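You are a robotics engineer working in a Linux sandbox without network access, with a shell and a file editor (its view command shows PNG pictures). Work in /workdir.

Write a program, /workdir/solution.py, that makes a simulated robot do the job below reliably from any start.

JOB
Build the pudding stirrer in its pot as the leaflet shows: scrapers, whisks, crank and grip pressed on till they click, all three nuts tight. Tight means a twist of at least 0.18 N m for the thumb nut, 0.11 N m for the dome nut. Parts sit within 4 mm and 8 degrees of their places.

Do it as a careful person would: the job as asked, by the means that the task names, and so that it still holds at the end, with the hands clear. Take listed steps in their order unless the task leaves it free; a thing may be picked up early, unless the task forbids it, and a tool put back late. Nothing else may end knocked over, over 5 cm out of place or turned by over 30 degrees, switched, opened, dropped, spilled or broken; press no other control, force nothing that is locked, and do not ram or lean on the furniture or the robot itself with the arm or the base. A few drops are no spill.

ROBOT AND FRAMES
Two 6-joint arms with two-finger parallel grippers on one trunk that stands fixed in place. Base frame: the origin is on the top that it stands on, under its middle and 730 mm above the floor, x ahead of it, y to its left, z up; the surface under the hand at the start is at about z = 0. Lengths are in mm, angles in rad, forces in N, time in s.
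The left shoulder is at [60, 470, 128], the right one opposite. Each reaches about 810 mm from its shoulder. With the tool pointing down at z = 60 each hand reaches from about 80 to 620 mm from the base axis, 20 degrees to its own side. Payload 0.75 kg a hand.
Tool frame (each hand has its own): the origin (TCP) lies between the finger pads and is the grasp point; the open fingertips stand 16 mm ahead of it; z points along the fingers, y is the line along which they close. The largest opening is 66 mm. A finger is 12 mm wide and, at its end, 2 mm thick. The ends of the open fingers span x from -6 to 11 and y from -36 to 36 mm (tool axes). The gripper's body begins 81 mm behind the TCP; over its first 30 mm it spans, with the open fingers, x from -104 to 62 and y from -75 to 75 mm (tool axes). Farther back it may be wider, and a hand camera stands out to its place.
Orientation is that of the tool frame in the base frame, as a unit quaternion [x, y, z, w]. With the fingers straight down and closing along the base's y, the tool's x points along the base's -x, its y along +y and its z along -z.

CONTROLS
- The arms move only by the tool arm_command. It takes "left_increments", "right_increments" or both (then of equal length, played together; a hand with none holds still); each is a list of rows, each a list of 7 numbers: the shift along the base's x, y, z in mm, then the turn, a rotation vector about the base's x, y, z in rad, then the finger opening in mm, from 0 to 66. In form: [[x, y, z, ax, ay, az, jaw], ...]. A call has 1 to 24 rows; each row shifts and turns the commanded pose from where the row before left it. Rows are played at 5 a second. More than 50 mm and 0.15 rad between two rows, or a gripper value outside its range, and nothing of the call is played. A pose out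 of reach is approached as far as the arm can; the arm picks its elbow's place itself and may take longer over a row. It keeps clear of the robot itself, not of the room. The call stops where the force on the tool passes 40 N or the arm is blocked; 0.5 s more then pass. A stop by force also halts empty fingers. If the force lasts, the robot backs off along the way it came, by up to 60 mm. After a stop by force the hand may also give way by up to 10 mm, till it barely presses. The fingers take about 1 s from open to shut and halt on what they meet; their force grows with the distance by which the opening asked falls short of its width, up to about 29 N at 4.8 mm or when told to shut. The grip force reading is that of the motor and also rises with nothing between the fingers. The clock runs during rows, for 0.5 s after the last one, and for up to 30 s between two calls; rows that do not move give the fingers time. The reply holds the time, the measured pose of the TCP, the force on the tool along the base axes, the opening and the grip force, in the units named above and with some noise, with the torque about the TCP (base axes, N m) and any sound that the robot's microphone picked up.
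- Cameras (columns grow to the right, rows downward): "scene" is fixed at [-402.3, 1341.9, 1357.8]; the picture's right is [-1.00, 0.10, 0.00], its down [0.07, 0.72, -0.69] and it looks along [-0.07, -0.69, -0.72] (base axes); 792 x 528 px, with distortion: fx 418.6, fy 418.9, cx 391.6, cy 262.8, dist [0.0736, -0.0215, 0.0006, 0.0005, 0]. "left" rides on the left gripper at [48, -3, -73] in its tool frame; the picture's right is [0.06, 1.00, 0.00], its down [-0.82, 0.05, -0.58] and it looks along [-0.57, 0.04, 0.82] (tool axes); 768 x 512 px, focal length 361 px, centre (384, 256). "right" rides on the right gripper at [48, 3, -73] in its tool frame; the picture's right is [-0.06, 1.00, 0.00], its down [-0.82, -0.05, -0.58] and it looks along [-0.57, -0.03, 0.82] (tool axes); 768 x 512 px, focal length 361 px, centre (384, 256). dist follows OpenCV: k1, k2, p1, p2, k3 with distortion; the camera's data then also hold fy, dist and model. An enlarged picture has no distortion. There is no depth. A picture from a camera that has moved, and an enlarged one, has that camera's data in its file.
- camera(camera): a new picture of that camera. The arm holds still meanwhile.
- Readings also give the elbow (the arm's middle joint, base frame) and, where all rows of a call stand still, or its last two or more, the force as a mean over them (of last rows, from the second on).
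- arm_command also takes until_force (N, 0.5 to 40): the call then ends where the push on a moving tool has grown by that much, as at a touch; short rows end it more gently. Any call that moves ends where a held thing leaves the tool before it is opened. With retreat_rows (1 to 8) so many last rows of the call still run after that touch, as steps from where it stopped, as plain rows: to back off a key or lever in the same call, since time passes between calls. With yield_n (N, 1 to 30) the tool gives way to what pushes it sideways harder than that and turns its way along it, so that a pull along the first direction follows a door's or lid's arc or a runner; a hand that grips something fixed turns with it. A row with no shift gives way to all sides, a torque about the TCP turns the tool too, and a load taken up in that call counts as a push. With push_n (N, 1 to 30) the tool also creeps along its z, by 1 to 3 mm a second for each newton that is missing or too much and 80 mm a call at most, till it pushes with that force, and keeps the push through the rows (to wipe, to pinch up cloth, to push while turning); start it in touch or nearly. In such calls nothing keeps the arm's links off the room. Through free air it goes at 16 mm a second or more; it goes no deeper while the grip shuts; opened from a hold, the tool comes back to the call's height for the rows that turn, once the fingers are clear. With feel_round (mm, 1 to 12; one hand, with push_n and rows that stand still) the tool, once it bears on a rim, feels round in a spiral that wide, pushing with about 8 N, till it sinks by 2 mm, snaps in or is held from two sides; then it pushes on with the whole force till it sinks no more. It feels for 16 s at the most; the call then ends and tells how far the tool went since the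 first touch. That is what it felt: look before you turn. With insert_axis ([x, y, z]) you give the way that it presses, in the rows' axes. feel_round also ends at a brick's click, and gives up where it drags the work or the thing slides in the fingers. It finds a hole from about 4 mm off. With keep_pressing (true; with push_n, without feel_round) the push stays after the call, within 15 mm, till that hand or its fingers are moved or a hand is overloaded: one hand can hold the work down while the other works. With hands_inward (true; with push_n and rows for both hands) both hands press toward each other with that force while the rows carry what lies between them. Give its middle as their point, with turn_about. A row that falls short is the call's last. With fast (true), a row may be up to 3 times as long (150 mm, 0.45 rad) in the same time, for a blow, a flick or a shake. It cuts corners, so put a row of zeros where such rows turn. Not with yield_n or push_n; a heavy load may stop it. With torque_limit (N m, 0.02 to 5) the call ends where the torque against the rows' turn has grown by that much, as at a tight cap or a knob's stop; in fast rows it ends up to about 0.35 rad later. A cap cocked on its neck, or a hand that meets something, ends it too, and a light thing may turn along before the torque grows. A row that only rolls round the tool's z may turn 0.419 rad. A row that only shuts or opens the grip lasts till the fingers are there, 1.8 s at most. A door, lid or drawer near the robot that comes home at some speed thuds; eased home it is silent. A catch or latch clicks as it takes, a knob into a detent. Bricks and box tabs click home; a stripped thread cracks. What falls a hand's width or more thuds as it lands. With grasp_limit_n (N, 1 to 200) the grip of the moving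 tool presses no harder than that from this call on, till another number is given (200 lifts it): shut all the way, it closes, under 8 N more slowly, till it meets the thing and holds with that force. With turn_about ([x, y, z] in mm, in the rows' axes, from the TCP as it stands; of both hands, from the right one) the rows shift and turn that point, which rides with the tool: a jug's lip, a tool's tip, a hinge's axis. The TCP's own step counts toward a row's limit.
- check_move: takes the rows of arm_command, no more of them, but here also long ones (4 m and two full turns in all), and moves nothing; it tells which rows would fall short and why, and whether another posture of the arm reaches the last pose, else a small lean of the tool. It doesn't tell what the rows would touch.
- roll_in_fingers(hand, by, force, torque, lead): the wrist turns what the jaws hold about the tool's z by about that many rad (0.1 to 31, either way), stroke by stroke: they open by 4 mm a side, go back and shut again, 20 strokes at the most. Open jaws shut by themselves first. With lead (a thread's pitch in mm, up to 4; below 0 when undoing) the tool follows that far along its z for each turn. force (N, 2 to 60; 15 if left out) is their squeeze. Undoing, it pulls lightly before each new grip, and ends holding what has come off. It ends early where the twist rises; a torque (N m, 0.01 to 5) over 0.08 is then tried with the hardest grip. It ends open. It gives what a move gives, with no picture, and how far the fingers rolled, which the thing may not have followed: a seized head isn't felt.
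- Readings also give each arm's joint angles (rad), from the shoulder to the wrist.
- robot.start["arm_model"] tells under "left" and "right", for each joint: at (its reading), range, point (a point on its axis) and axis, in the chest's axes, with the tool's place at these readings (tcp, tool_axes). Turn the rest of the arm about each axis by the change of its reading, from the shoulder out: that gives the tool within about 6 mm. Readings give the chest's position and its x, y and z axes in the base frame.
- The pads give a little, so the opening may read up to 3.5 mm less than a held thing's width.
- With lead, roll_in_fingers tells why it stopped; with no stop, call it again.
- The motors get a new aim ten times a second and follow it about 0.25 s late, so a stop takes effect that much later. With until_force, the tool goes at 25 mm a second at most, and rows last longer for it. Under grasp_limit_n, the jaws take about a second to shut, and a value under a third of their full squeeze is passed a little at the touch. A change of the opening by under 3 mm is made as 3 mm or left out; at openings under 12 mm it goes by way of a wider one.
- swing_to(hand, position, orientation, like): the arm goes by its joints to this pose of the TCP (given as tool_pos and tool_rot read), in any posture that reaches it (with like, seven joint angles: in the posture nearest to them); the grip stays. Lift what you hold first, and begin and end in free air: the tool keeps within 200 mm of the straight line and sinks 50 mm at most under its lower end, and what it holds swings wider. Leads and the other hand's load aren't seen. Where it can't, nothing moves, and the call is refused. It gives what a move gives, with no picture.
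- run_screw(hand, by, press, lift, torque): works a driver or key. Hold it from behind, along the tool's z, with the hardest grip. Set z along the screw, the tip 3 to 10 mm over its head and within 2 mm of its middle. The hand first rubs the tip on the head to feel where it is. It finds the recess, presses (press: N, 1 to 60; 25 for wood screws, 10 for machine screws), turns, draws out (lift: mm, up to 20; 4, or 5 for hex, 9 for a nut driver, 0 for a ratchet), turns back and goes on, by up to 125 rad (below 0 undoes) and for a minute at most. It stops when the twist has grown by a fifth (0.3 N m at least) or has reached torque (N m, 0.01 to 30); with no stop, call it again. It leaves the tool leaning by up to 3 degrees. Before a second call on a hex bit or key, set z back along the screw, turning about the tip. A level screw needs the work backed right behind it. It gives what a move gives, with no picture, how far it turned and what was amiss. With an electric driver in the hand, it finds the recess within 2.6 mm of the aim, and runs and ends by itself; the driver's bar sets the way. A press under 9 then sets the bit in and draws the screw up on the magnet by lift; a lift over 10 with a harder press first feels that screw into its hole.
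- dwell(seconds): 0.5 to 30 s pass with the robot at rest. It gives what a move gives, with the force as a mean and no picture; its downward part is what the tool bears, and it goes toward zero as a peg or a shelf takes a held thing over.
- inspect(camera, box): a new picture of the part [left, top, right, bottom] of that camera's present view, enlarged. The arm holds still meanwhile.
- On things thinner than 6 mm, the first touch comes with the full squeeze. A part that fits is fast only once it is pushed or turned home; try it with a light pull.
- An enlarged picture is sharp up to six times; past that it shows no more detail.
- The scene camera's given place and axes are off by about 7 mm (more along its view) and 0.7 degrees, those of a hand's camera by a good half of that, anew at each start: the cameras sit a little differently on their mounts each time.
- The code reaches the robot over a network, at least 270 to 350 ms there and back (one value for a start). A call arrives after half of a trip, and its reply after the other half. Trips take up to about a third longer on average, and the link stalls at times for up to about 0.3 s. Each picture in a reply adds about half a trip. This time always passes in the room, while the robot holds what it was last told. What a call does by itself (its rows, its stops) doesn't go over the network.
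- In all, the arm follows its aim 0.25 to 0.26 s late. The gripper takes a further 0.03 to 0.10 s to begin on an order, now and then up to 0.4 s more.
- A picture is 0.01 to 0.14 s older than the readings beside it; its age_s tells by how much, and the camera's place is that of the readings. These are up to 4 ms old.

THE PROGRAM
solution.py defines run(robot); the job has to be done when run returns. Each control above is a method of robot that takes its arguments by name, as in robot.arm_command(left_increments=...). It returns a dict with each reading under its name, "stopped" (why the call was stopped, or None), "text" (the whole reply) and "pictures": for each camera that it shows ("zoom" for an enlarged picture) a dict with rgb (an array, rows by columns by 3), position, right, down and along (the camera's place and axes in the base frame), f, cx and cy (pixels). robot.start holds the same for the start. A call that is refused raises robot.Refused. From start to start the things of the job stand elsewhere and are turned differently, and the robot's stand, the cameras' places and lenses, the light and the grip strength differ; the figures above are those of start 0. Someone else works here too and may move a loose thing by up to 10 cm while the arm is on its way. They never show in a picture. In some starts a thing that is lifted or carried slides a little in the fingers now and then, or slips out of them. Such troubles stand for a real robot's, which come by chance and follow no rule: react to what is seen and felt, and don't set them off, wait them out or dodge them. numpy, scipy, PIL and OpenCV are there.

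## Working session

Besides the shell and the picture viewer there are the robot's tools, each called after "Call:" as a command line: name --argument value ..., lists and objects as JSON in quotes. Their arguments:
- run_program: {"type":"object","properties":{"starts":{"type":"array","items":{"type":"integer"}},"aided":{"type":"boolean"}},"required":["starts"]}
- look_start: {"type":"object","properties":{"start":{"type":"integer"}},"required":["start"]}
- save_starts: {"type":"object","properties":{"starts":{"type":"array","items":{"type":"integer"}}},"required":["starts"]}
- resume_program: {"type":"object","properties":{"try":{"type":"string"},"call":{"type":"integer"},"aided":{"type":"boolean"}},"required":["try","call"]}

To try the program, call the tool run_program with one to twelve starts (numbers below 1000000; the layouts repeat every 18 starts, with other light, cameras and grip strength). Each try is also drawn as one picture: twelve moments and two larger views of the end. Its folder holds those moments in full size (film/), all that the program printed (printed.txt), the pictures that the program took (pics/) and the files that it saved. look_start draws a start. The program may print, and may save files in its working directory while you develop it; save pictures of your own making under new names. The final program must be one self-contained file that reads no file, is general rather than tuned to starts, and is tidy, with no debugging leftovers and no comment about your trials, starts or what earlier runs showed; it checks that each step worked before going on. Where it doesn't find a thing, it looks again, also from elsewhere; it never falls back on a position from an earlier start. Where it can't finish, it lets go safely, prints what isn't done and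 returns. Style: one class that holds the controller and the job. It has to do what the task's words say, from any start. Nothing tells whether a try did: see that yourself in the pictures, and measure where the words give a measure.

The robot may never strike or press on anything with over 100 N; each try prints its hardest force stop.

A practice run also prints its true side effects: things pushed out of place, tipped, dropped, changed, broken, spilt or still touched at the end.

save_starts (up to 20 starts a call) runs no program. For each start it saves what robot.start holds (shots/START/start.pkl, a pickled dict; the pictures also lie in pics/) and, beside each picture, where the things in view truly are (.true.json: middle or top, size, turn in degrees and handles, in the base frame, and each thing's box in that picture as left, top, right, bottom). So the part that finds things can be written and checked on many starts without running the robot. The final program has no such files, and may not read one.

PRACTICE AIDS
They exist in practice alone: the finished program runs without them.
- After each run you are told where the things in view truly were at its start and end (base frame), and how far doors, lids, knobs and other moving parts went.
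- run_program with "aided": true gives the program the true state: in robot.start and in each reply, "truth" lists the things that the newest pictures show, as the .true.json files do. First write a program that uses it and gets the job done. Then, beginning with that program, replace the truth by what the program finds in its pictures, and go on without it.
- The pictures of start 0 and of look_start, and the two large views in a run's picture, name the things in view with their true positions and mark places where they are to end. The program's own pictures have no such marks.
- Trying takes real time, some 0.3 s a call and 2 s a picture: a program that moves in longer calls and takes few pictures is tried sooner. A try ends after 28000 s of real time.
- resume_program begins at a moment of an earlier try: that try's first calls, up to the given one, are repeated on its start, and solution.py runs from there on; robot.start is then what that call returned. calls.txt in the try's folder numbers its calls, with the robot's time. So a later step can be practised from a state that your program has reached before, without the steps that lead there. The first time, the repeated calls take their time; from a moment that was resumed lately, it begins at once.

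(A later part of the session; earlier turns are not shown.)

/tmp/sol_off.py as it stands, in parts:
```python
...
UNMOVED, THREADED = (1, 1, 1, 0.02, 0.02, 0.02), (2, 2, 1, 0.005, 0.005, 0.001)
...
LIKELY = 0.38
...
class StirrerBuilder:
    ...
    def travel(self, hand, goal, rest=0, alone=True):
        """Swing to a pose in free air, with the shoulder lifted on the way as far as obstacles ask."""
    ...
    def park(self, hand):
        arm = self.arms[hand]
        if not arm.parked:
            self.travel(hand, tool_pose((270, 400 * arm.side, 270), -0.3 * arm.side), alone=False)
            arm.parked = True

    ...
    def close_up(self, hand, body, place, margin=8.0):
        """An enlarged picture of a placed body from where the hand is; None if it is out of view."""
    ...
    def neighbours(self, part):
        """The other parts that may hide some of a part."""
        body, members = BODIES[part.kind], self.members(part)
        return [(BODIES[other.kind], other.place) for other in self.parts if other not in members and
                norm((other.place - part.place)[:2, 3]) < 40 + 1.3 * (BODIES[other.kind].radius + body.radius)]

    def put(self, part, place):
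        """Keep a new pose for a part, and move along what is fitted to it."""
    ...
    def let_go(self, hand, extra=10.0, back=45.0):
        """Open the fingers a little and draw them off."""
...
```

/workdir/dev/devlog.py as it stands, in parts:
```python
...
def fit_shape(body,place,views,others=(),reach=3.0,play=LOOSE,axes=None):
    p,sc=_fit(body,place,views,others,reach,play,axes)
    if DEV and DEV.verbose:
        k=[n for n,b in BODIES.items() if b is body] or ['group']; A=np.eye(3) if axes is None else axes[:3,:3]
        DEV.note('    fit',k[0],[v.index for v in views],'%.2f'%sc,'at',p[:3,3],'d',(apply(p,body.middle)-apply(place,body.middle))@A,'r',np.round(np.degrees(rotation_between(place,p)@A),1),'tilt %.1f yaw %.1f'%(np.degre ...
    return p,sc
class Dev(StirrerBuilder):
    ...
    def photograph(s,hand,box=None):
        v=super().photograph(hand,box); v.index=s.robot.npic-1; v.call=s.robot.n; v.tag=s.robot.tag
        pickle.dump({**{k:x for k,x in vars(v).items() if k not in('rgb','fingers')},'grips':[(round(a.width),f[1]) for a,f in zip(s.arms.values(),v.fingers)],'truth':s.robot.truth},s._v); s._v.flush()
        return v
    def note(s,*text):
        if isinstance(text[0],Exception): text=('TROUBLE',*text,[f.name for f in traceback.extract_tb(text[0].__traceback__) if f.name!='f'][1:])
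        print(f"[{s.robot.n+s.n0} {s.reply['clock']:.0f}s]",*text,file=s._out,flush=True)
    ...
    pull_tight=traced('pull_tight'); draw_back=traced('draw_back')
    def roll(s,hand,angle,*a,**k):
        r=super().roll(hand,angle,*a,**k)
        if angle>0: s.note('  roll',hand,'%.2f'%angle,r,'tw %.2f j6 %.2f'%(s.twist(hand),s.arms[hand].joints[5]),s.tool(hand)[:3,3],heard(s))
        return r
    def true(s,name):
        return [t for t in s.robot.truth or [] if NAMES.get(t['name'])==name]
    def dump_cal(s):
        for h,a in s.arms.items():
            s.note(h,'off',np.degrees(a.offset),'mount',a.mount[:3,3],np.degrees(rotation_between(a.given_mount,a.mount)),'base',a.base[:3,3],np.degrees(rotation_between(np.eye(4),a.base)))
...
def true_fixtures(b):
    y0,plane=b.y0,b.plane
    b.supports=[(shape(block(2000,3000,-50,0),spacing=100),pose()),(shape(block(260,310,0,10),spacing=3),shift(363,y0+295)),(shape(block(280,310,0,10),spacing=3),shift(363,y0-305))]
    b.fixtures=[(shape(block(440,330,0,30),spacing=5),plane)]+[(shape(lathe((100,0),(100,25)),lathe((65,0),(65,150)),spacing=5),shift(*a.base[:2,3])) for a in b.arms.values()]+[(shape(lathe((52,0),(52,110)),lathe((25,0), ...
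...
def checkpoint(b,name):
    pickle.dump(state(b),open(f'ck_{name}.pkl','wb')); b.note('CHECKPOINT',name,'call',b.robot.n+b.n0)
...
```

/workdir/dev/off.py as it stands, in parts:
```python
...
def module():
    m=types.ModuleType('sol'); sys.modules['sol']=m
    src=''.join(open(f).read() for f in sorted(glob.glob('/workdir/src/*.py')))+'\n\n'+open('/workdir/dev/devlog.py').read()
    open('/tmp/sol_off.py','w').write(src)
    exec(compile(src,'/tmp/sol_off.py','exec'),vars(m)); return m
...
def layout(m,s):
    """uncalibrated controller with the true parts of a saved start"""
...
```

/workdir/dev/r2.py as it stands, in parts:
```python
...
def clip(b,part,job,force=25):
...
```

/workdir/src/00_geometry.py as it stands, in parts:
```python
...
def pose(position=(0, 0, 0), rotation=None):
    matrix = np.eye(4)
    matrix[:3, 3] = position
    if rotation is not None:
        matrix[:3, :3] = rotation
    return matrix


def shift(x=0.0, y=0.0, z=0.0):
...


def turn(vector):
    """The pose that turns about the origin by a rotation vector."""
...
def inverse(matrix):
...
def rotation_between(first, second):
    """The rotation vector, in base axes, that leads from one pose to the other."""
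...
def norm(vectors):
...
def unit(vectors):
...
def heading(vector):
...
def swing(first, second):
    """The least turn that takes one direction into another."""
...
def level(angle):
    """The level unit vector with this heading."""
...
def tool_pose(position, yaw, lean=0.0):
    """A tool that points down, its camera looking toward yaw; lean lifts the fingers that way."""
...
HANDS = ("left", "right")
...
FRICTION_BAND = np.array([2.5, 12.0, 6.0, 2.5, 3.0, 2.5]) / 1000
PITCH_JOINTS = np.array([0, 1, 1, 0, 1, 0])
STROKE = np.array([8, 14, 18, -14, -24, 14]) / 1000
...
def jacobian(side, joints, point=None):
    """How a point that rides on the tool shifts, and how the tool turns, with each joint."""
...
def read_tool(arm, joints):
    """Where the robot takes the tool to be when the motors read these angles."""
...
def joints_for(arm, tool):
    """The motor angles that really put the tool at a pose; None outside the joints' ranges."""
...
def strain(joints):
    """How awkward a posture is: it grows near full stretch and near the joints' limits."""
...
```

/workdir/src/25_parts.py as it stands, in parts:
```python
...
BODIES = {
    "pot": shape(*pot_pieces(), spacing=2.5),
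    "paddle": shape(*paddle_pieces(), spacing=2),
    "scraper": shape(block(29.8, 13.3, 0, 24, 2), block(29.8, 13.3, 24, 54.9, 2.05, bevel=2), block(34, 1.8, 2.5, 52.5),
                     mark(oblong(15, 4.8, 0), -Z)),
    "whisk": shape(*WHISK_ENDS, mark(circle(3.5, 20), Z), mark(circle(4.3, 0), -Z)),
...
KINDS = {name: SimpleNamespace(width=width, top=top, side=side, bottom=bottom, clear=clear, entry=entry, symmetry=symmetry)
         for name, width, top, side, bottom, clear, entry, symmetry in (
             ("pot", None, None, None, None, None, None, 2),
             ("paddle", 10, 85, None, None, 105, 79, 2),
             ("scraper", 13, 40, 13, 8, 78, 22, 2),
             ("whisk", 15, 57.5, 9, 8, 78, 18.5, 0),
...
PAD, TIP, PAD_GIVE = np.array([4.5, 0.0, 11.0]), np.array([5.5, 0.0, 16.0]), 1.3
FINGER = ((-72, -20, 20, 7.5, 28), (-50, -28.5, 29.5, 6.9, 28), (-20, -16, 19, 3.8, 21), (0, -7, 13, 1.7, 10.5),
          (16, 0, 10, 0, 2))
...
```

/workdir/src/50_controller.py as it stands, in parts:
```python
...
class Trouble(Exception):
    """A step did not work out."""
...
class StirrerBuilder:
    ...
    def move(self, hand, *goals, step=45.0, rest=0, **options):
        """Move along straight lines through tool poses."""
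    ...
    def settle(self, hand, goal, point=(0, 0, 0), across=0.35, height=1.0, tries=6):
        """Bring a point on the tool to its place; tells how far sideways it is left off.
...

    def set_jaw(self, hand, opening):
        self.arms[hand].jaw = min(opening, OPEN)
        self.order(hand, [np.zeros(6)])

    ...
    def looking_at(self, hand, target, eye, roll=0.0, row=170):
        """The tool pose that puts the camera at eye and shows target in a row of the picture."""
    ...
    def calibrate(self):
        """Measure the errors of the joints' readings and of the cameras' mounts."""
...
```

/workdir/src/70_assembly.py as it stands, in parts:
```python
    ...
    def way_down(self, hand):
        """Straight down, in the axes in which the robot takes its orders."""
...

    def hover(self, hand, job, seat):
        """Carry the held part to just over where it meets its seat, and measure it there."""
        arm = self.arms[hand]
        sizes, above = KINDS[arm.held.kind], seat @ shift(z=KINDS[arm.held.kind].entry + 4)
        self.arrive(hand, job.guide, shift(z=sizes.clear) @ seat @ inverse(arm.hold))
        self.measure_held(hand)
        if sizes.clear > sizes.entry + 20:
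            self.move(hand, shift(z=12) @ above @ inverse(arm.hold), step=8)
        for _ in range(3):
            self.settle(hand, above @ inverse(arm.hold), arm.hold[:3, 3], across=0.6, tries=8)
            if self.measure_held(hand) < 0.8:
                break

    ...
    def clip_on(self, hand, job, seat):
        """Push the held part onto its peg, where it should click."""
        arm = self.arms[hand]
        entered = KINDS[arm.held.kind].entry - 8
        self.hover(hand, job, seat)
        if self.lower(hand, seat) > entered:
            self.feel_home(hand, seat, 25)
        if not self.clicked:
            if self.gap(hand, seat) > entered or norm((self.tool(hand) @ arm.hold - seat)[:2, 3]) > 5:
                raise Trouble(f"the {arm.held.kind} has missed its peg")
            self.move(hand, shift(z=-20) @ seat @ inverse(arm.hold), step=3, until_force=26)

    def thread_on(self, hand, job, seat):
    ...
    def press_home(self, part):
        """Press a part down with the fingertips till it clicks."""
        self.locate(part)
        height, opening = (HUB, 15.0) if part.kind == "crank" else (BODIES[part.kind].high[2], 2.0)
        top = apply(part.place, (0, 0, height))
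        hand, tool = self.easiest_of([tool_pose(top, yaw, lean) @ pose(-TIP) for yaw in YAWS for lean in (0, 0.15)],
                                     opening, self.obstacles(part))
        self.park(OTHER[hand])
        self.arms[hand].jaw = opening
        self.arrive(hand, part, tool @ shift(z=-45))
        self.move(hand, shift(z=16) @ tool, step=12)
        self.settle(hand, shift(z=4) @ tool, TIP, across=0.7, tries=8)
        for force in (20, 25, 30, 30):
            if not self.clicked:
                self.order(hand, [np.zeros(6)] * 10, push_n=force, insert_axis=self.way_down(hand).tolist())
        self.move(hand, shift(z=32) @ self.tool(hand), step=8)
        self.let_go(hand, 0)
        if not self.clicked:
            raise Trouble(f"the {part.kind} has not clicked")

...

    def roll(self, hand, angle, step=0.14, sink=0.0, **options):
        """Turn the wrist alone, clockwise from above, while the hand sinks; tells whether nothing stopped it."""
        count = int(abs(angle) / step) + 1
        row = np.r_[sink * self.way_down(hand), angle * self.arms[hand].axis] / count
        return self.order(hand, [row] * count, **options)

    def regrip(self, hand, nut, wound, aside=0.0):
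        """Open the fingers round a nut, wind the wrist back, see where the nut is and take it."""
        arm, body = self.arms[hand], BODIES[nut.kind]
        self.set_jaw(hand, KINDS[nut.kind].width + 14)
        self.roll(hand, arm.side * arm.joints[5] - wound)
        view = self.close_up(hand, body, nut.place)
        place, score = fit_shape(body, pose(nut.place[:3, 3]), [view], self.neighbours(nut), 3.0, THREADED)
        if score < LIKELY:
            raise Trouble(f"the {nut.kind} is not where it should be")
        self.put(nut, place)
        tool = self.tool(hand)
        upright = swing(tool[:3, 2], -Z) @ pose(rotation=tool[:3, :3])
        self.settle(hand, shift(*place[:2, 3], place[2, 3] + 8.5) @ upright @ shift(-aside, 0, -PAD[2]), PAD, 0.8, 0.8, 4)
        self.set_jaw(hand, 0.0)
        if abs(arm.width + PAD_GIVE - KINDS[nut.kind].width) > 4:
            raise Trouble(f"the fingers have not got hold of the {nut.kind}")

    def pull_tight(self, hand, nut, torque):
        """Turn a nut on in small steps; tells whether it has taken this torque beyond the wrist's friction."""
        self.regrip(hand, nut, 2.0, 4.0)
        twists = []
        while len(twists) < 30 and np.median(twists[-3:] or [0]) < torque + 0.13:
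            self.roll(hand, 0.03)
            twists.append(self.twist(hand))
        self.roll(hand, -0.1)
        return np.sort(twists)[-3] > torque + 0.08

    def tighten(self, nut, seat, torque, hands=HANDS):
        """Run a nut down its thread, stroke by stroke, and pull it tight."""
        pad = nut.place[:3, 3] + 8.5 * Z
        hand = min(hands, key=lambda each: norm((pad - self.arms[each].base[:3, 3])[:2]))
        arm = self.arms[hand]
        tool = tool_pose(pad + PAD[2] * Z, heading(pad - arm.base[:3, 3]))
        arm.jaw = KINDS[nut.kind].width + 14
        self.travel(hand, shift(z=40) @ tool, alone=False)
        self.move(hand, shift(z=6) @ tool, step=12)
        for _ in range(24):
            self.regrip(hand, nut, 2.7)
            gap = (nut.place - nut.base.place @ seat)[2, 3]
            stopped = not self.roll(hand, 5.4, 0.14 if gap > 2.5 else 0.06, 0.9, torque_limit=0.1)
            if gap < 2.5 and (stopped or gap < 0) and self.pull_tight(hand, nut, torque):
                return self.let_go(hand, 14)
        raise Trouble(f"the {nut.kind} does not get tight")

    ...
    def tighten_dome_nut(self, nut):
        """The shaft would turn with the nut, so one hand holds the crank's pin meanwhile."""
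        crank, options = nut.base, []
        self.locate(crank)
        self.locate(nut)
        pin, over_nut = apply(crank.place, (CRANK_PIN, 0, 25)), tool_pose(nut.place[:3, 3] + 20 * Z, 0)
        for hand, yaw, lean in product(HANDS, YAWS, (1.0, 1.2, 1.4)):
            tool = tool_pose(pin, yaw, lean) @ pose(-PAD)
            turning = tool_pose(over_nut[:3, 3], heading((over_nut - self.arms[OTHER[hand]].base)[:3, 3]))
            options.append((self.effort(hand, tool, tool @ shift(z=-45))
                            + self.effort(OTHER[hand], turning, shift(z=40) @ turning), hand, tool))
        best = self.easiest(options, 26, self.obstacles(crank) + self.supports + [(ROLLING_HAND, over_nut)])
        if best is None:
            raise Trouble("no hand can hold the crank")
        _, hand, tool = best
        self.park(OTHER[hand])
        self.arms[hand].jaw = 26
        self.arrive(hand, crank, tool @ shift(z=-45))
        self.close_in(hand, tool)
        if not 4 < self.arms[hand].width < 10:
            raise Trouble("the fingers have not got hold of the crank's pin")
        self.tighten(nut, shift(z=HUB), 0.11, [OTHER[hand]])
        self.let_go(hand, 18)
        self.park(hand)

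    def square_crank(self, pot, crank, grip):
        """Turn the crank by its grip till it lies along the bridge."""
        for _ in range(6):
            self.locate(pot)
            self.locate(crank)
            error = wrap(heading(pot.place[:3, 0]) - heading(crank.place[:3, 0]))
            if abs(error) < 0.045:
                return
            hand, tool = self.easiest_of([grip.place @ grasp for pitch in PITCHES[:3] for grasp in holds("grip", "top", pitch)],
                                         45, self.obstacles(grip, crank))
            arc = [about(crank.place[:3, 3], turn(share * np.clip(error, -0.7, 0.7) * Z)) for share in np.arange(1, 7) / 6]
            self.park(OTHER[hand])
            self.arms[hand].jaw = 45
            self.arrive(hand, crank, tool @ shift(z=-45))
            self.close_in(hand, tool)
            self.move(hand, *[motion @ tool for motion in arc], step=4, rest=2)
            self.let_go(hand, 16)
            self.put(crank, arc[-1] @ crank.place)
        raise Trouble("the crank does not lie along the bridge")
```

```bash
cd /workdir && python3 - <<'E'
def sub(f,a,b,n=1):
    s=open(f).read(); assert s.count(a)>=1,(f,a); open(f,'w').write(s.replace(a,b) if n==0 else s.replace(a,b,n))
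f='src/70_assembly.py'
s=open(f).read()
i=s.index('    def roll(');j=s.index('    def pull_tight')
s=s[:i]+'''    def roll(self, hand, angle, step=0.14, sink=0.0, **options):
        """Turn the wrist alone, clockwise from above, while the hand sinks; tells whether nothing stopped it."""
        count = int(abs(angle) / step) + 1
        row = np.r_[sink * self.way_down(hand), angle * self.arms[hand].axis] / count
        return self.order(hand, [row] * count, **options)

    def wind(self, hand, wound):
        """Turn the free wrist to an angle. A wobble on the way shows how far the commanded axis was mistaken."""
        arm = self.arms[hand]
        angle = arm.side * arm.joints[5] - wound
        for part in [angle / 2] * 2 if abs(angle) > 4 else [angle]:
            before, rolled = read_tool(arm, arm.joints)[:3, 2], turn(part * arm.axis)[:3, :3]
            self.roll(hand, part, 0.35, fast=True)
            if abs(part) > 1.5:
                wobble = read_tool(arm, arm.joints)[:3, 2] - before
                arm.axis = unit(arm.axis + rolled @ np.linalg.lstsq(rolled - np.eye(3), wobble, rcond=0.1)[0])

    def regrip(self, hand, nut, wound, aside=0.0):
        """Open the fingers round a nut, wind the wrist back, see where the nut is and take it."""
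        arm, body = self.arms[hand], BODIES[nut.kind]
        self.set_jaw(hand, KINDS[nut.kind].width + 14)
        if (self.tool(hand) - nut.place)[2, 3] < TIP[2] + 2:
            self.move(hand, shift(z=4) @ self.tool(hand))
        self.wind(hand, wound)
        view = self.close_up(hand, body, nut.place)
        place, score = fit_shape(body, pose(nut.place[:3, 3]), [view], self.neighbours(nut), 3.0, THREADED)
        if score < LIKELY:
            raise Trouble(f"the {nut.kind} is not where it should be")
        self.put(nut, place)
        tool = self.tool(hand)
        upright = swing(tool[:3, 2], -Z) @ pose(rotation=tool[:3, :3])
        goal = pose(place[:3, 3]) @ upright @ shift(-aside, 0, -NUT_DEPTH)
        if norm((goal - tool)[:3, 3]) > 1.8 or norm(rotation_between(tool, goal)) > 0.025:
            self.settle(hand, goal, PAD, 0.8, 0.8, 4)
            self.slacken(hand)
        self.set_jaw(hand, 0.0)
        if abs(arm.width + PAD_GIVE - KINDS[nut.kind].width) > 4:
            raise Trouble(f"the fingers have not got hold of the {nut.kind}")

'''+s[j:]
s=s.replace('''        tool = tool_pose(pad + PAD[2] * Z, heading(pad - arm.base[:3, 3]))
        arm.jaw = KINDS[nut.kind].width + 14
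        self.travel(hand, shift(z=40) @ tool, alone=False)
        self.move(hand, shift(z=6) @ tool, step=12)
''','''        tool = tool_pose(nut.place[:3, 3] + NUT_DEPTH * Z, heading((nut.place - arm.base)[:3, 3]))
        arm.jaw = KINDS[nut.kind].width + 14
        self.travel(hand, shift(z=40) @ tool, alone=False)
        self.move(hand, shift(z=25) @ tool, step=12)
        self.slacken(hand)
        self.wind(hand, -2.7)
''')
s=s.replace('''        pad = nut.place[:3, 3] + 8.5 * Z
        hand = min(hands, key=lambda each: norm((pad - self.arms[each].base[:3, 3])[:2]))
''','''        hand = min(hands, key=lambda each: norm((nut.place - self.arms[each].base)[:2, 3]))
''')
s=s.replace("tool_pose(nut.place[:3, 3] + 20 * Z, 0)","tool_pose(nut.place[:3, 3] + (NUT_DEPTH - 7) * Z, 0)")
s=s.replace('''            self.move(hand, shift(z=-20) @ seat @ inverse(arm.hold), step=3, until_force=26)
''','''            self.push(hand)
''')
s=s.replace('''    def hover(self''','''    def push(self, hand):
        """Bear straight down on what the hand touches, harder and harder till it clicks, and ease off again."""
        arm, count = self.arms[hand], 0
        bend = -jacobian(arm.side, arm.joints + arm.offset)[2] / JOINT_STIFFNESS
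        row = 2.5 * jacobian(arm.side, arm.joints) @ bend
        while not self.clicked and arm.force[2] < 31 and count < 24:
            self.order(hand, [row] * 2)
            count += 2
        self.order(hand, [-2 * row] * (count // 2))

    def hover(self''')
s=s.replace('''        for force in (20, 25, 30, 30):
            if not self.clicked:
                self.order(hand, [np.zeros(6)] * 10, push_n=force, insert_axis=self.way_down(hand).tolist())
        self.move(hand, shift(z=32) @ self.tool(hand), step=8)
        self.let_go(hand, 0)
''','''        self.move(hand, shift(z=-3) @ tool, step=2, until_force=6)
        self.push(hand)
        self.let_go(hand, 0)
''')
s=s.replace('''            if abs(error) < 0.045:
                return
''','''            if abs(error) < 0.06:
                return
            error = np.clip(error + 0.03 * np.sign(error), -0.7, 0.7)
''').replace("turn(share * np.clip(error, -0.7, 0.7) * Z)","turn(share * error * Z)")
open(f,'w').write(s)
sub('src/50_controller.py','''    def set_jaw(self''','''    def slacken(self, hand):
        """Take the lead off the joints, so that the hand does not creep on when it is shaken."""
        arm = self.arms[hand]
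        self.order(hand, [-jacobian(arm.side, arm.joints) @ arm.lead])
        arm.lead = np.zeros(6)

    def set_jaw(self''')
sub('src/00_geometry.py','PITCH_JOINTS =','JOINT_STIFFNESS = np.array([250, 480, 420, 100, 100, 20]) * 1000.0\nPITCH_JOINTS =')
sub('src/25_parts.py','FINGER = (','NUT_DEPTH = 19.5\nFINGER = (')
sub('dev/devlog.py',"    def true(s,name):","""    def push(s,hand):
        p=s.tool(hand)[:3,3]; o=s.order; F=[]
        def order(h,rows,**k): r=o(h,rows,**k); F.append((s.arms[h].force.round().tolist(),(s.tool(h)[:3,3]-p).round(1).tolist())); return r
        s.order=order
        try: super().push(hand)
        finally: del s.order; s.note('  push',hand,s.clicked,F)
    def wind(s,hand,wound):
        a=s.arms[hand].axis; T=s.tool(hand); super().wind(hand,wound); s.note('  wind',hand,wound,'drift',(s.tool(hand)-T)[:3,3],(s.tool(hand)-T)[:2,2]*1000,'axis change',(s.arms[hand].axis-a)*1000)
    def true(s,name):""")
sub('dev/devlog.py',"if angle>0: s.note","if angle>0 and not k.get('fast'): s.note")
E
cat > dev/surv.py <<'E'
def survey_poses(b,hand):
    side=b.arms[hand].side; out=[]
    for y,x in ((20,400),(240,400),(460,400),(440,190),(220,190),(20,200)):
        target=np.array([x,y*side,0.]); found=[]
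        for yaw,slope in product(np.arange(24)*np.pi/12,np.radians([60,70,80])):
            sight=np.cos(slope)*level(yaw)-np.sin(slope)*Z
            tool=b.looking_at(hand,target,target-sight*400,row=130); j=joints_for(b.arms[hand],tool)
            if j is not None and tool[0,3]>110 and tool[2,3]>215: found.append((strain(j)+abs(slope-1.25)+.3*abs(j[5]),tool,slope,yaw))
        c,tool,slope,yaw=min(found,key=lambda f:f[0]); out.append(tool); b.note(hand,target,'cost %.2f slope %.0f yaw %.0f'%(c,np.degrees(slope),np.degrees(yaw)),tool[:3,3])
    return out
def run(robot):
    b=Dev(robot); b.plane=b.calibrate(); b.dump_cal(); b.y0=b.plane[1,3]; true_fixtures(b); b.supports=b.supports[:1]
    b.step=0; checkpoint(b,'cal')
    for hand in HANDS:
        for tool in survey_poses(b,hand):
            b.travel(hand,tool,rest=2); b.robot.tag='full'; b.photograph(hand)
            b.robot.tag='zoom'; b.photograph(hand,(154,0,614,307))
        b.park(hand)
E
python3 build.py dev/surv.py; python3 - <<'E'
import sys; sys.path.insert(0,'/workdir/dev')
from off import *
m=module(); exec(open('/workdir/dev/surv.py').read(),vars(m))
b=layout(m,0); b.note=print
for h in m.HANDS: m.survey_poses(b,h)
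E
```

```text
left [400.  20.   0.] cost 0.27 slope 60 yaw 300 [334.3  138.5  288.42]
left [400. 240.   0.] cost 0.06 slope 70 yaw 330 [329.   283.7  307.56]
left [400. 460.   0.] cost 0.04 slope 70 yaw 0 [316.66 462.35 307.56]
left [190. 440.   0.] cost 0.74 slope 70 yaw 270 [192.35 523.34 307.56]
left [190. 220.   0.] cost 0.05 slope 70 yaw 300 [150.37 293.35 307.56]
left [200.  20.   0.] cost 0.05 slope 70 yaw 285 [180.7  101.11 307.56]
right [400. -20.   0.] cost 0.27 slope 60 yaw 60 [ 335.27 -137.95  287.72]
right [ 400. -240.    0.] cost 0.06 slope 70 yaw 30 [ 330.   -283.78  306.71]
right [ 400. -460.    0.] cost 0.04 slope 70 yaw 0 [ 317.49 -462.92  306.71]
right [ 190. -440.    0.] cost 0.73 slope 70 yaw 90 [ 192.92 -522.51  306.71]
right [ 190. -220.    0.] cost 0.05 slope 70 yaw 60 [ 151.27 -292.91  306.71]
right [200. -20.   0.] cost 0.05 slope 70 yaw 75 [ 181.46 -100.45  306.71]
```

```bash
cd /workdir && ls && wc -l src/* dev/*.py
```

```text
build.py
dev
pics
runs
shots
showtrue.py
solution.py
src
start0
   176 src/00_geometry.py
   113 src/10_calibration.py
   110 src/20_shapes.py
   143 src/25_parts.py
    98 src/30_fitting.py
   248 src/50_controller.py
    99 src/55_travel.py
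    75 src/60_measuring.py
   224 src/65_handling.py
   239 src/70_assembly.py
   119 src/90_job.py
    46 dev/base.py
   138 dev/devlog.py
     2 dev/full.py
    29 dev/kin.py
    28 dev/m1.py
    10 dev/m2.py
    28 dev/m3.py
    20 dev/m4.py
    20 dev/m5.py
    36 dev/m6.py
    56 dev/meas.py
    28 dev/off.py
    12 dev/plot.py
    43 dev/r1.py
    25 dev/r2.py
    12 dev/r3.py
    36 dev/r4.py
    33 dev/r5.py
    17 dev/r6.py
    12 dev/r7.py
    84 dev/sfm.py
  1644 dev/sol.py
    18 dev/surv.py
     4 dev/t1.py
     5 dev/t10.py
    18 dev/t11.py
    12 dev/t12.py
     6 dev/t13.py
     8 dev/t14.py
    21 dev/t15.py
     4 dev/t16.py
    20 dev/t17.py
    25 dev/t18.py
    14 dev/t19.py
    28 dev/t2.py
    12 dev/t20.py
    18 dev/t21.py
     7 dev/t22.py
    17 dev/t23.py
    27 dev/t24.py
    15 dev/t25.py
    46 dev/t3.py
     7 dev/t4.py
    28 dev/t5.py
    10 dev/t5x.py
    32 dev/t6.py
    36 dev/t7.py
     8 dev/t8.py
    23 dev/t9.py
    59 dev/tools.py
    10 dev/trace.py
  4541 total
```

```bash
cd /workdir && cat dev/surv.py && cat dev/devlog.py && cat build.py
```

```text
def survey_poses(b,hand):
    side=b.arms[hand].side; out=[]
    for y,x in ((20,400),(240,400),(460,400),(440,190),(220,190),(20,200)):
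        target=np.array([x,y*side,0.]); found=[]
        for yaw,slope in product(np.arange(24)*np.pi/12,np.radians([60,70,80])):
            sight=np.cos(slope)*level(yaw)-np.sin(slope)*Z
            tool=b.looking_at(hand,target,target-sight*400,row=130); j=joints_for(b.arms[hand],tool)
            if j is not None and tool[0,3]>110 and tool[2,3]>215: found.append((strain(j)+abs(slope-1.25)+.3*abs(j[5]),tool,slope,yaw))
        c,tool,slope,yaw=min(found,key=lambda f:f[0]); out.append(tool); b.note(hand,target,'cost %.2f slope %.0f yaw %.0f'%(c,np.degrees(slope),np.degrees(yaw)),tool[:3,3])
    return out
def run(robot):
    b=Dev(robot); b.plane=b.calibrate(); b.dump_cal(); b.y0=b.plane[1,3]; true_fixtures(b); b.supports=b.supports[:1]
    b.step=0; checkpoint(b,'cal')
    for hand in HANDS:
        for tool in survey_poses(b,hand):
            b.travel(hand,tool,rest=2); b.robot.tag='full'; b.photograph(hand)
            b.robot.tag='zoom'; b.photograph(hand,(154,0,614,307))
        b.park(hand)
import pickle, time, sys, traceback, base64, zlib
np.set_printoptions(precision=2,suppress=True,linewidth=200)
class Log:
    def __init__(s,robot):
        s._r=robot; s.start=robot.start; s.Refused=robot.Refused; s._f=open('log.pkl','wb'); s.tag=''; s.n=0; s.npic=0; s.T={}; s.truth=None; s._put('start',{},robot.start)
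    def _put(s,n,kw,r):
        q={k:v for k,v in r.items() if k!='pictures'}
        q['pictures']={c:{a:b for a,b in p.items() if a!='rgb'} for c,p in r.get('pictures',{}).items()}
        if r.get('truth'): s.truth=r['truth']
        if n!='start': s.npic+=len(q['pictures'])
        pickle.dump((n,kw,q,s.tag),s._f); s._f.flush()
    def __getattr__(s,n):
        def call(**kw):
            r=getattr(s._r,n)(**kw); s.n+=1; s._put(n,kw,r); return r
        return call
def brief(x):
    if isinstance(x,Part): return x.kind
    if isinstance(x,np.ndarray) and x.shape==(4,4): return 'T'+str(np.round(x[:3,3],1)).replace('  ',' ')
    if isinstance(x,(float,np.floating)): return '%.2f'%x
    if isinstance(x,(str,int,bool,np.bool_)) or x is None: return str(x)
    if isinstance(x,np.ndarray) and x.size<7: return str(x)
    if isinstance(x,tuple) and len(x)<5: return '('+','.join(map(brief,x))+')'
    return '.'
def traced(name,extra=None):
    def f(s,*a,**k):
        t=time.time(); r=getattr(StirrerBuilder,name)(s,*a,**k)
        s.note('  '+name,*map(brief,a),'->',brief(r),extra(s,a,r) if extra else '','%.0fs'%(time.time()-t) if time.time()-t>8 else '')
        return r
    return f
def heard(s): return [l[:75] for l in s.reply['text'].splitlines() if l.startswith(('the','heard','stopped'))]
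def relpos(s,a,r): return f"{(s.tool(a[0])@s.arms[a[0]].hold-a[1])[:3,3]} {heard(s)}"
def lean(T): return '%.0f'%np.degrees(angle_between(T[:3,2],-Z))
_fit=fit_shape; DEV=None
def fit_shape(body,place,views,others=(),reach=3.0,play=LOOSE,axes=None):
    p,sc=_fit(body,place,views,others,reach,play,axes)
    if DEV and DEV.verbose:
        k=[n for n,b in BODIES.items() if b is body] or ['group']; A=np.eye(3) if axes is None else axes[:3,:3]
        DEV.note('    fit',k[0],[v.index for v in views],'%.2f'%sc,'at',p[:3,3],'d',(apply(p,body.middle)-apply(place,body.middle))@A,'r',np.round(np.degrees(rotation_between(place,p)@A),1),'tilt %.1f yaw %.1f'%(np.degrees(angle_between(p[:3,2],Z)),np.degrees(heading(p[:3,0]))))
    return p,sc
class Dev(StirrerBuilder):
    verbose=True
    def __init__(s,robot):
        global DEV
        s._v=open('views.pkl','wb'); s._out=open('out.txt','w'); DEV=s; s.n0=0
        log=Log(robot)
        if globals().get('BLOB'): log.start=dict(log.start,pictures={h:dict(position=[0,0,0],right=[1,0,0],down=[0,1,0],along=[0,0,1]) for h in HANDS})
        super().__init__(log)
    def photograph(s,hand,box=None):
        v=super().photograph(hand,box); v.index=s.robot.npic-1; v.call=s.robot.n; v.tag=s.robot.tag
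        pickle.dump({**{k:x for k,x in vars(v).items() if k not in('rgb','fingers')},'grips':[(round(a.width),f[1]) for a,f in zip(s.arms.values(),v.fingers)],'truth':s.robot.truth},s._v); s._v.flush()
        return v
    def note(s,*text):
        if isinstance(text[0],Exception): text=('TROUBLE',*text,[f.name for f in traceback.extract_tb(text[0].__traceback__) if f.name!='f'][1:])
        print(f"[{s.robot.n+s.n0} {s.reply['clock']:.0f}s]",*text,file=s._out,flush=True)
    choose_grasp=traced('choose_grasp',lambda s,a,r:'lean '+lean(r[1]))
    take_hold=traced('take_hold',lambda s,a,r:f'w {s.arms[a[0]].width} span {span_between(a[1].kind,s.arms[a[0]].hold):.1f}')
    clip_on=traced('clip_on',lambda s,a,r:f'{s.clicked} {relpos(s,(a[0],a[2]),r)}'); settle=traced('settle'); lower=traced('lower',relpos); feel_home=traced('feel_home',relpos)
    plan_hand_over=traced('plan_hand_over'); set_down=traced('set_down'); fetch=traced('fetch',lambda s,a,r:'lean '+lean(s.arms[r[0]].hold))
    sits_right=traced('sits_right',lambda s,a,r:str((inverse(a[1])@a[0].place)[:3,3])); press_home=traced('press_home'); plan_pot=traced('plan_pot')
    pull_tight=traced('pull_tight'); draw_back=traced('draw_back')
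    def roll(s,hand,angle,*a,**k):
        r=super().roll(hand,angle,*a,**k)
        if angle>0 and not k.get('fast'): s.note('  roll',hand,'%.2f'%angle,r,'tw %.2f j6 %.2f'%(s.twist(hand),s.arms[hand].joints[5]),s.tool(hand)[:3,3],heard(s))
        return r
    def push(s,hand):
        p=s.tool(hand)[:3,3]; o=s.order; F=[]
        def order(h,rows,**k): r=o(h,rows,**k); F.append((s.arms[h].force.round().tolist(),(s.tool(h)[:3,3]-p).round(1).tolist())); return r
        s.order=order
        try: super().push(hand)
        finally: del s.order; s.note('  push',hand,s.clicked,F)
    def wind(s,hand,wound):
        a=s.arms[hand].axis; T=s.tool(hand); super().wind(hand,wound); s.note('  wind',hand,wound,'drift',(s.tool(hand)-T)[:3,3],(s.tool(hand)-T)[:2,2]*1000,'axis change',(s.arms[hand].axis-a)*1000)
    def true(s,name):
        return [t for t in s.robot.truth or [] if NAMES.get(t['name'])==name]
    def dump_cal(s):
        for h,a in s.arms.items():
            s.note(h,'off',np.degrees(a.offset),'mount',a.mount[:3,3],np.degrees(rotation_between(a.given_mount,a.mount)),'base',a.base[:3,3],np.degrees(rotation_between(np.eye(4),a.base)))
NAMES={'stirring pot':'pot','stirrer paddle':'paddle','half lid':'lid','wooden bridge':'bridge','shaft bush':'bush','pot scraper':'scraper','whisk cage':'whisk','thumb nut':'thumb nut','stirrer crank':'crank','dome nut':'dome nut','wooden grip':'grip'}
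def true_guesses(t):
    k=NAMES[t['name']]; b=BODIES[k]
    return [pose(t['centre'])@turn(np.radians(t['yaw'])*Z)@turn(np.radians(t['tilt']*sg)*X)@pose(-b.middle) for sg in ((1,-1) if 3<t['tilt']<177 else (1,))]
class Aided(Dev):
    """perception replaced by the truth"""
    def measure(s,part):
        G=getattr(part,'guesses',None); part.guesses=None
        if G and len(G)>1:
            body=BODIES[part.kind]; V=s.look_at(body,part.place,(42,58,78),s.neighbours(part))
            place,sc=max((fit_shape(body,g,V,s.neighbours(part),5.) for g in G),key=lambda r:r[1])
            if sc>LIKELY: s.put(part,place)
            return sc>LIKELY
        return super().measure(part)
    def search(s,part):
        s.robot.camera(camera='scene'); T=s.true(part.kind); s.note('SEARCH',part.kind,[(t['centre'],t['yaw'],t['tilt']) for t in T])
        if not T: raise Trouble('not in truth')
        t=min(T,key=lambda t:norm(t['centre']-apply(part.place,BODIES[part.kind].middle)))
        part.guesses=true_guesses(t) if not(KINDS[part.kind].symmetry==0 and 20<t['tilt']<160) else [g for k in range(12) for g in true_guesses(dict(t,yaw=t['yaw']+15*k))]; s.put(part,part.guesses[0])
        if not s.measure(part): raise Trouble('not found '+part.kind)
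    def survey(s):
        for t in s.robot.start['truth']:
            if t['name'] in NAMES: p=Part(NAMES[t['name']],true_guesses(t)[0]); p.guesses=true_guesses(t); s.parts.append(p)
        s.y0=s.the('paddle').place[1,3]-275; true_fixtures(s)
        pot=s.the('pot'); body=BODIES['pot']; V=s.look_at(body,pot.place,(55,68,80))
        p=fit_shape(body,pot.place,V,[],6.)[0]; T=pose(p[:3,3]*(1,1,0))@swing(p[:3,2],Z)@pose(-p[:3,3])
        for a in s.arms.values(): a.base=T@a.base
        pot.place=T@p
def true_fixtures(b):
    y0,plane=b.y0,b.plane
    b.supports=[(shape(block(2000,3000,-50,0),spacing=100),pose()),(shape(block(260,310,0,10),spacing=3),shift(363,y0+295)),(shape(block(280,310,0,10),spacing=3),shift(363,y0-305))]
    b.fixtures=[(shape(block(440,330,0,30),spacing=5),plane)]+[(shape(lathe((100,0),(100,25)),lathe((65,0),(65,150)),spacing=5),shift(*a.base[:2,3])) for a in b.arms.values()]+[(shape(lathe((52,0),(52,110)),lathe((25,0),(25,330),at=(-35,0)),spacing=5),shift(20,5))]
def state(b):
    ix=lambda p:None if p is None else b.parts.index(p)
    return {'arms':{h:dict(vars(a),held=ix(a.held)) for h,a in b.arms.items()},'parts':[dict(vars(p),base=ix(p.base)) for p in b.parts],
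        'extra':{k:v for k,v in vars(b).items() if k not in('arms','parts','robot','_v','_out','reply','fixtures','supports','n0')},
        'boards':[p for _,p in b.supports],'fixtures':[p for _,p in b.fixtures]}
def checkpoint(b,name):
    pickle.dump(state(b),open(f'ck_{name}.pkl','wb')); b.note('CHECKPOINT',name,'call',b.robot.n+b.n0)
def restore(b,st):
    b.parts=[Part(p['kind'],p['place']) for p in st['parts']]; ob=lambda i:None if i is None else b.parts[i]
    for q,p in zip(b.parts,st['parts']): vars(q).update(p,base=ob(p['base']))
    for h,a in st['arms'].items(): vars(b.arms[h]).update(a,held=ob(a['held']))
    vars(b).update(st['extra']); true_fixtures(b)
def start(robot,cls=None):
    b=(cls or Aided)(robot)
    if BLOB: restore(b,pickle.loads(zlib.decompress(base64.b64decode(BLOB)))); b.n0=N0; return b
    b.plane=b.calibrate(); b.dump_cal(); b.survey(); b.step=0; return b
def truth_report(b):
    b.robot.camera(camera='scene')
    b.note('TRUTH',[(NAMES[t['name']],*[int(c) for c in t['centre']],int(t['yaw']),t['tilt']) for t in b.robot.truth or [] if t['name'] in NAMES and t['centre'][2]>35 or 'pot' in t['name']])
def run_steps(b,until=99):
    try:
        for k,(name,step) in enumerate(b.steps()):
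            if k<b.step or k>until: continue
            checkpoint(b,f's{k}'); t=time.time(); b.note('=== STEP',k,name); step(); b.step=k+1; b.note('done %.0fs real'%(time.time()-t))
    except Exception: b.note(traceback.format_exc())
    for h in HANDS:
        try: b.park(h)
        except Trouble: pass
    truth_report(b)
"""usage: build.py [dev script ...] [ck=runs/NNN_startS/ck_name.pkl] -> solution.py (src/*.py, then dev scripts appended)"""
import glob,sys,base64,zlib,re,os
s=''.join(open(f).read() for f in sorted(glob.glob('/workdir/src/*.py')))
open('/workdir/dev/sol.py','w').write(s)
if len(sys.argv)>1:
    s+='\n\n'+open('/workdir/dev/devlog.py').read(); blob=None; n0=0
    for f in sys.argv[1:]:
        if f.startswith('ck='):
            f=f[3:]; blob=base64.b64encode(zlib.compress(open(f,'rb').read())).decode()
            name=os.path.basename(f)[3:-4]
            n0=int(re.findall(r'CHECKPOINT %s call (\d+)'%re.escape(name),open(os.path.dirname(f)+'/out.txt').read())[-1]); print('resume',os.path.dirname(f),'call',n0)
        else: s+='\n\n'+open(f).read()
    s+=f'\nBLOB={blob!r}\nN0={n0}\n'
compile(s,'solution.py','exec')
open('/workdir/solution.py','w').write(s)
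```

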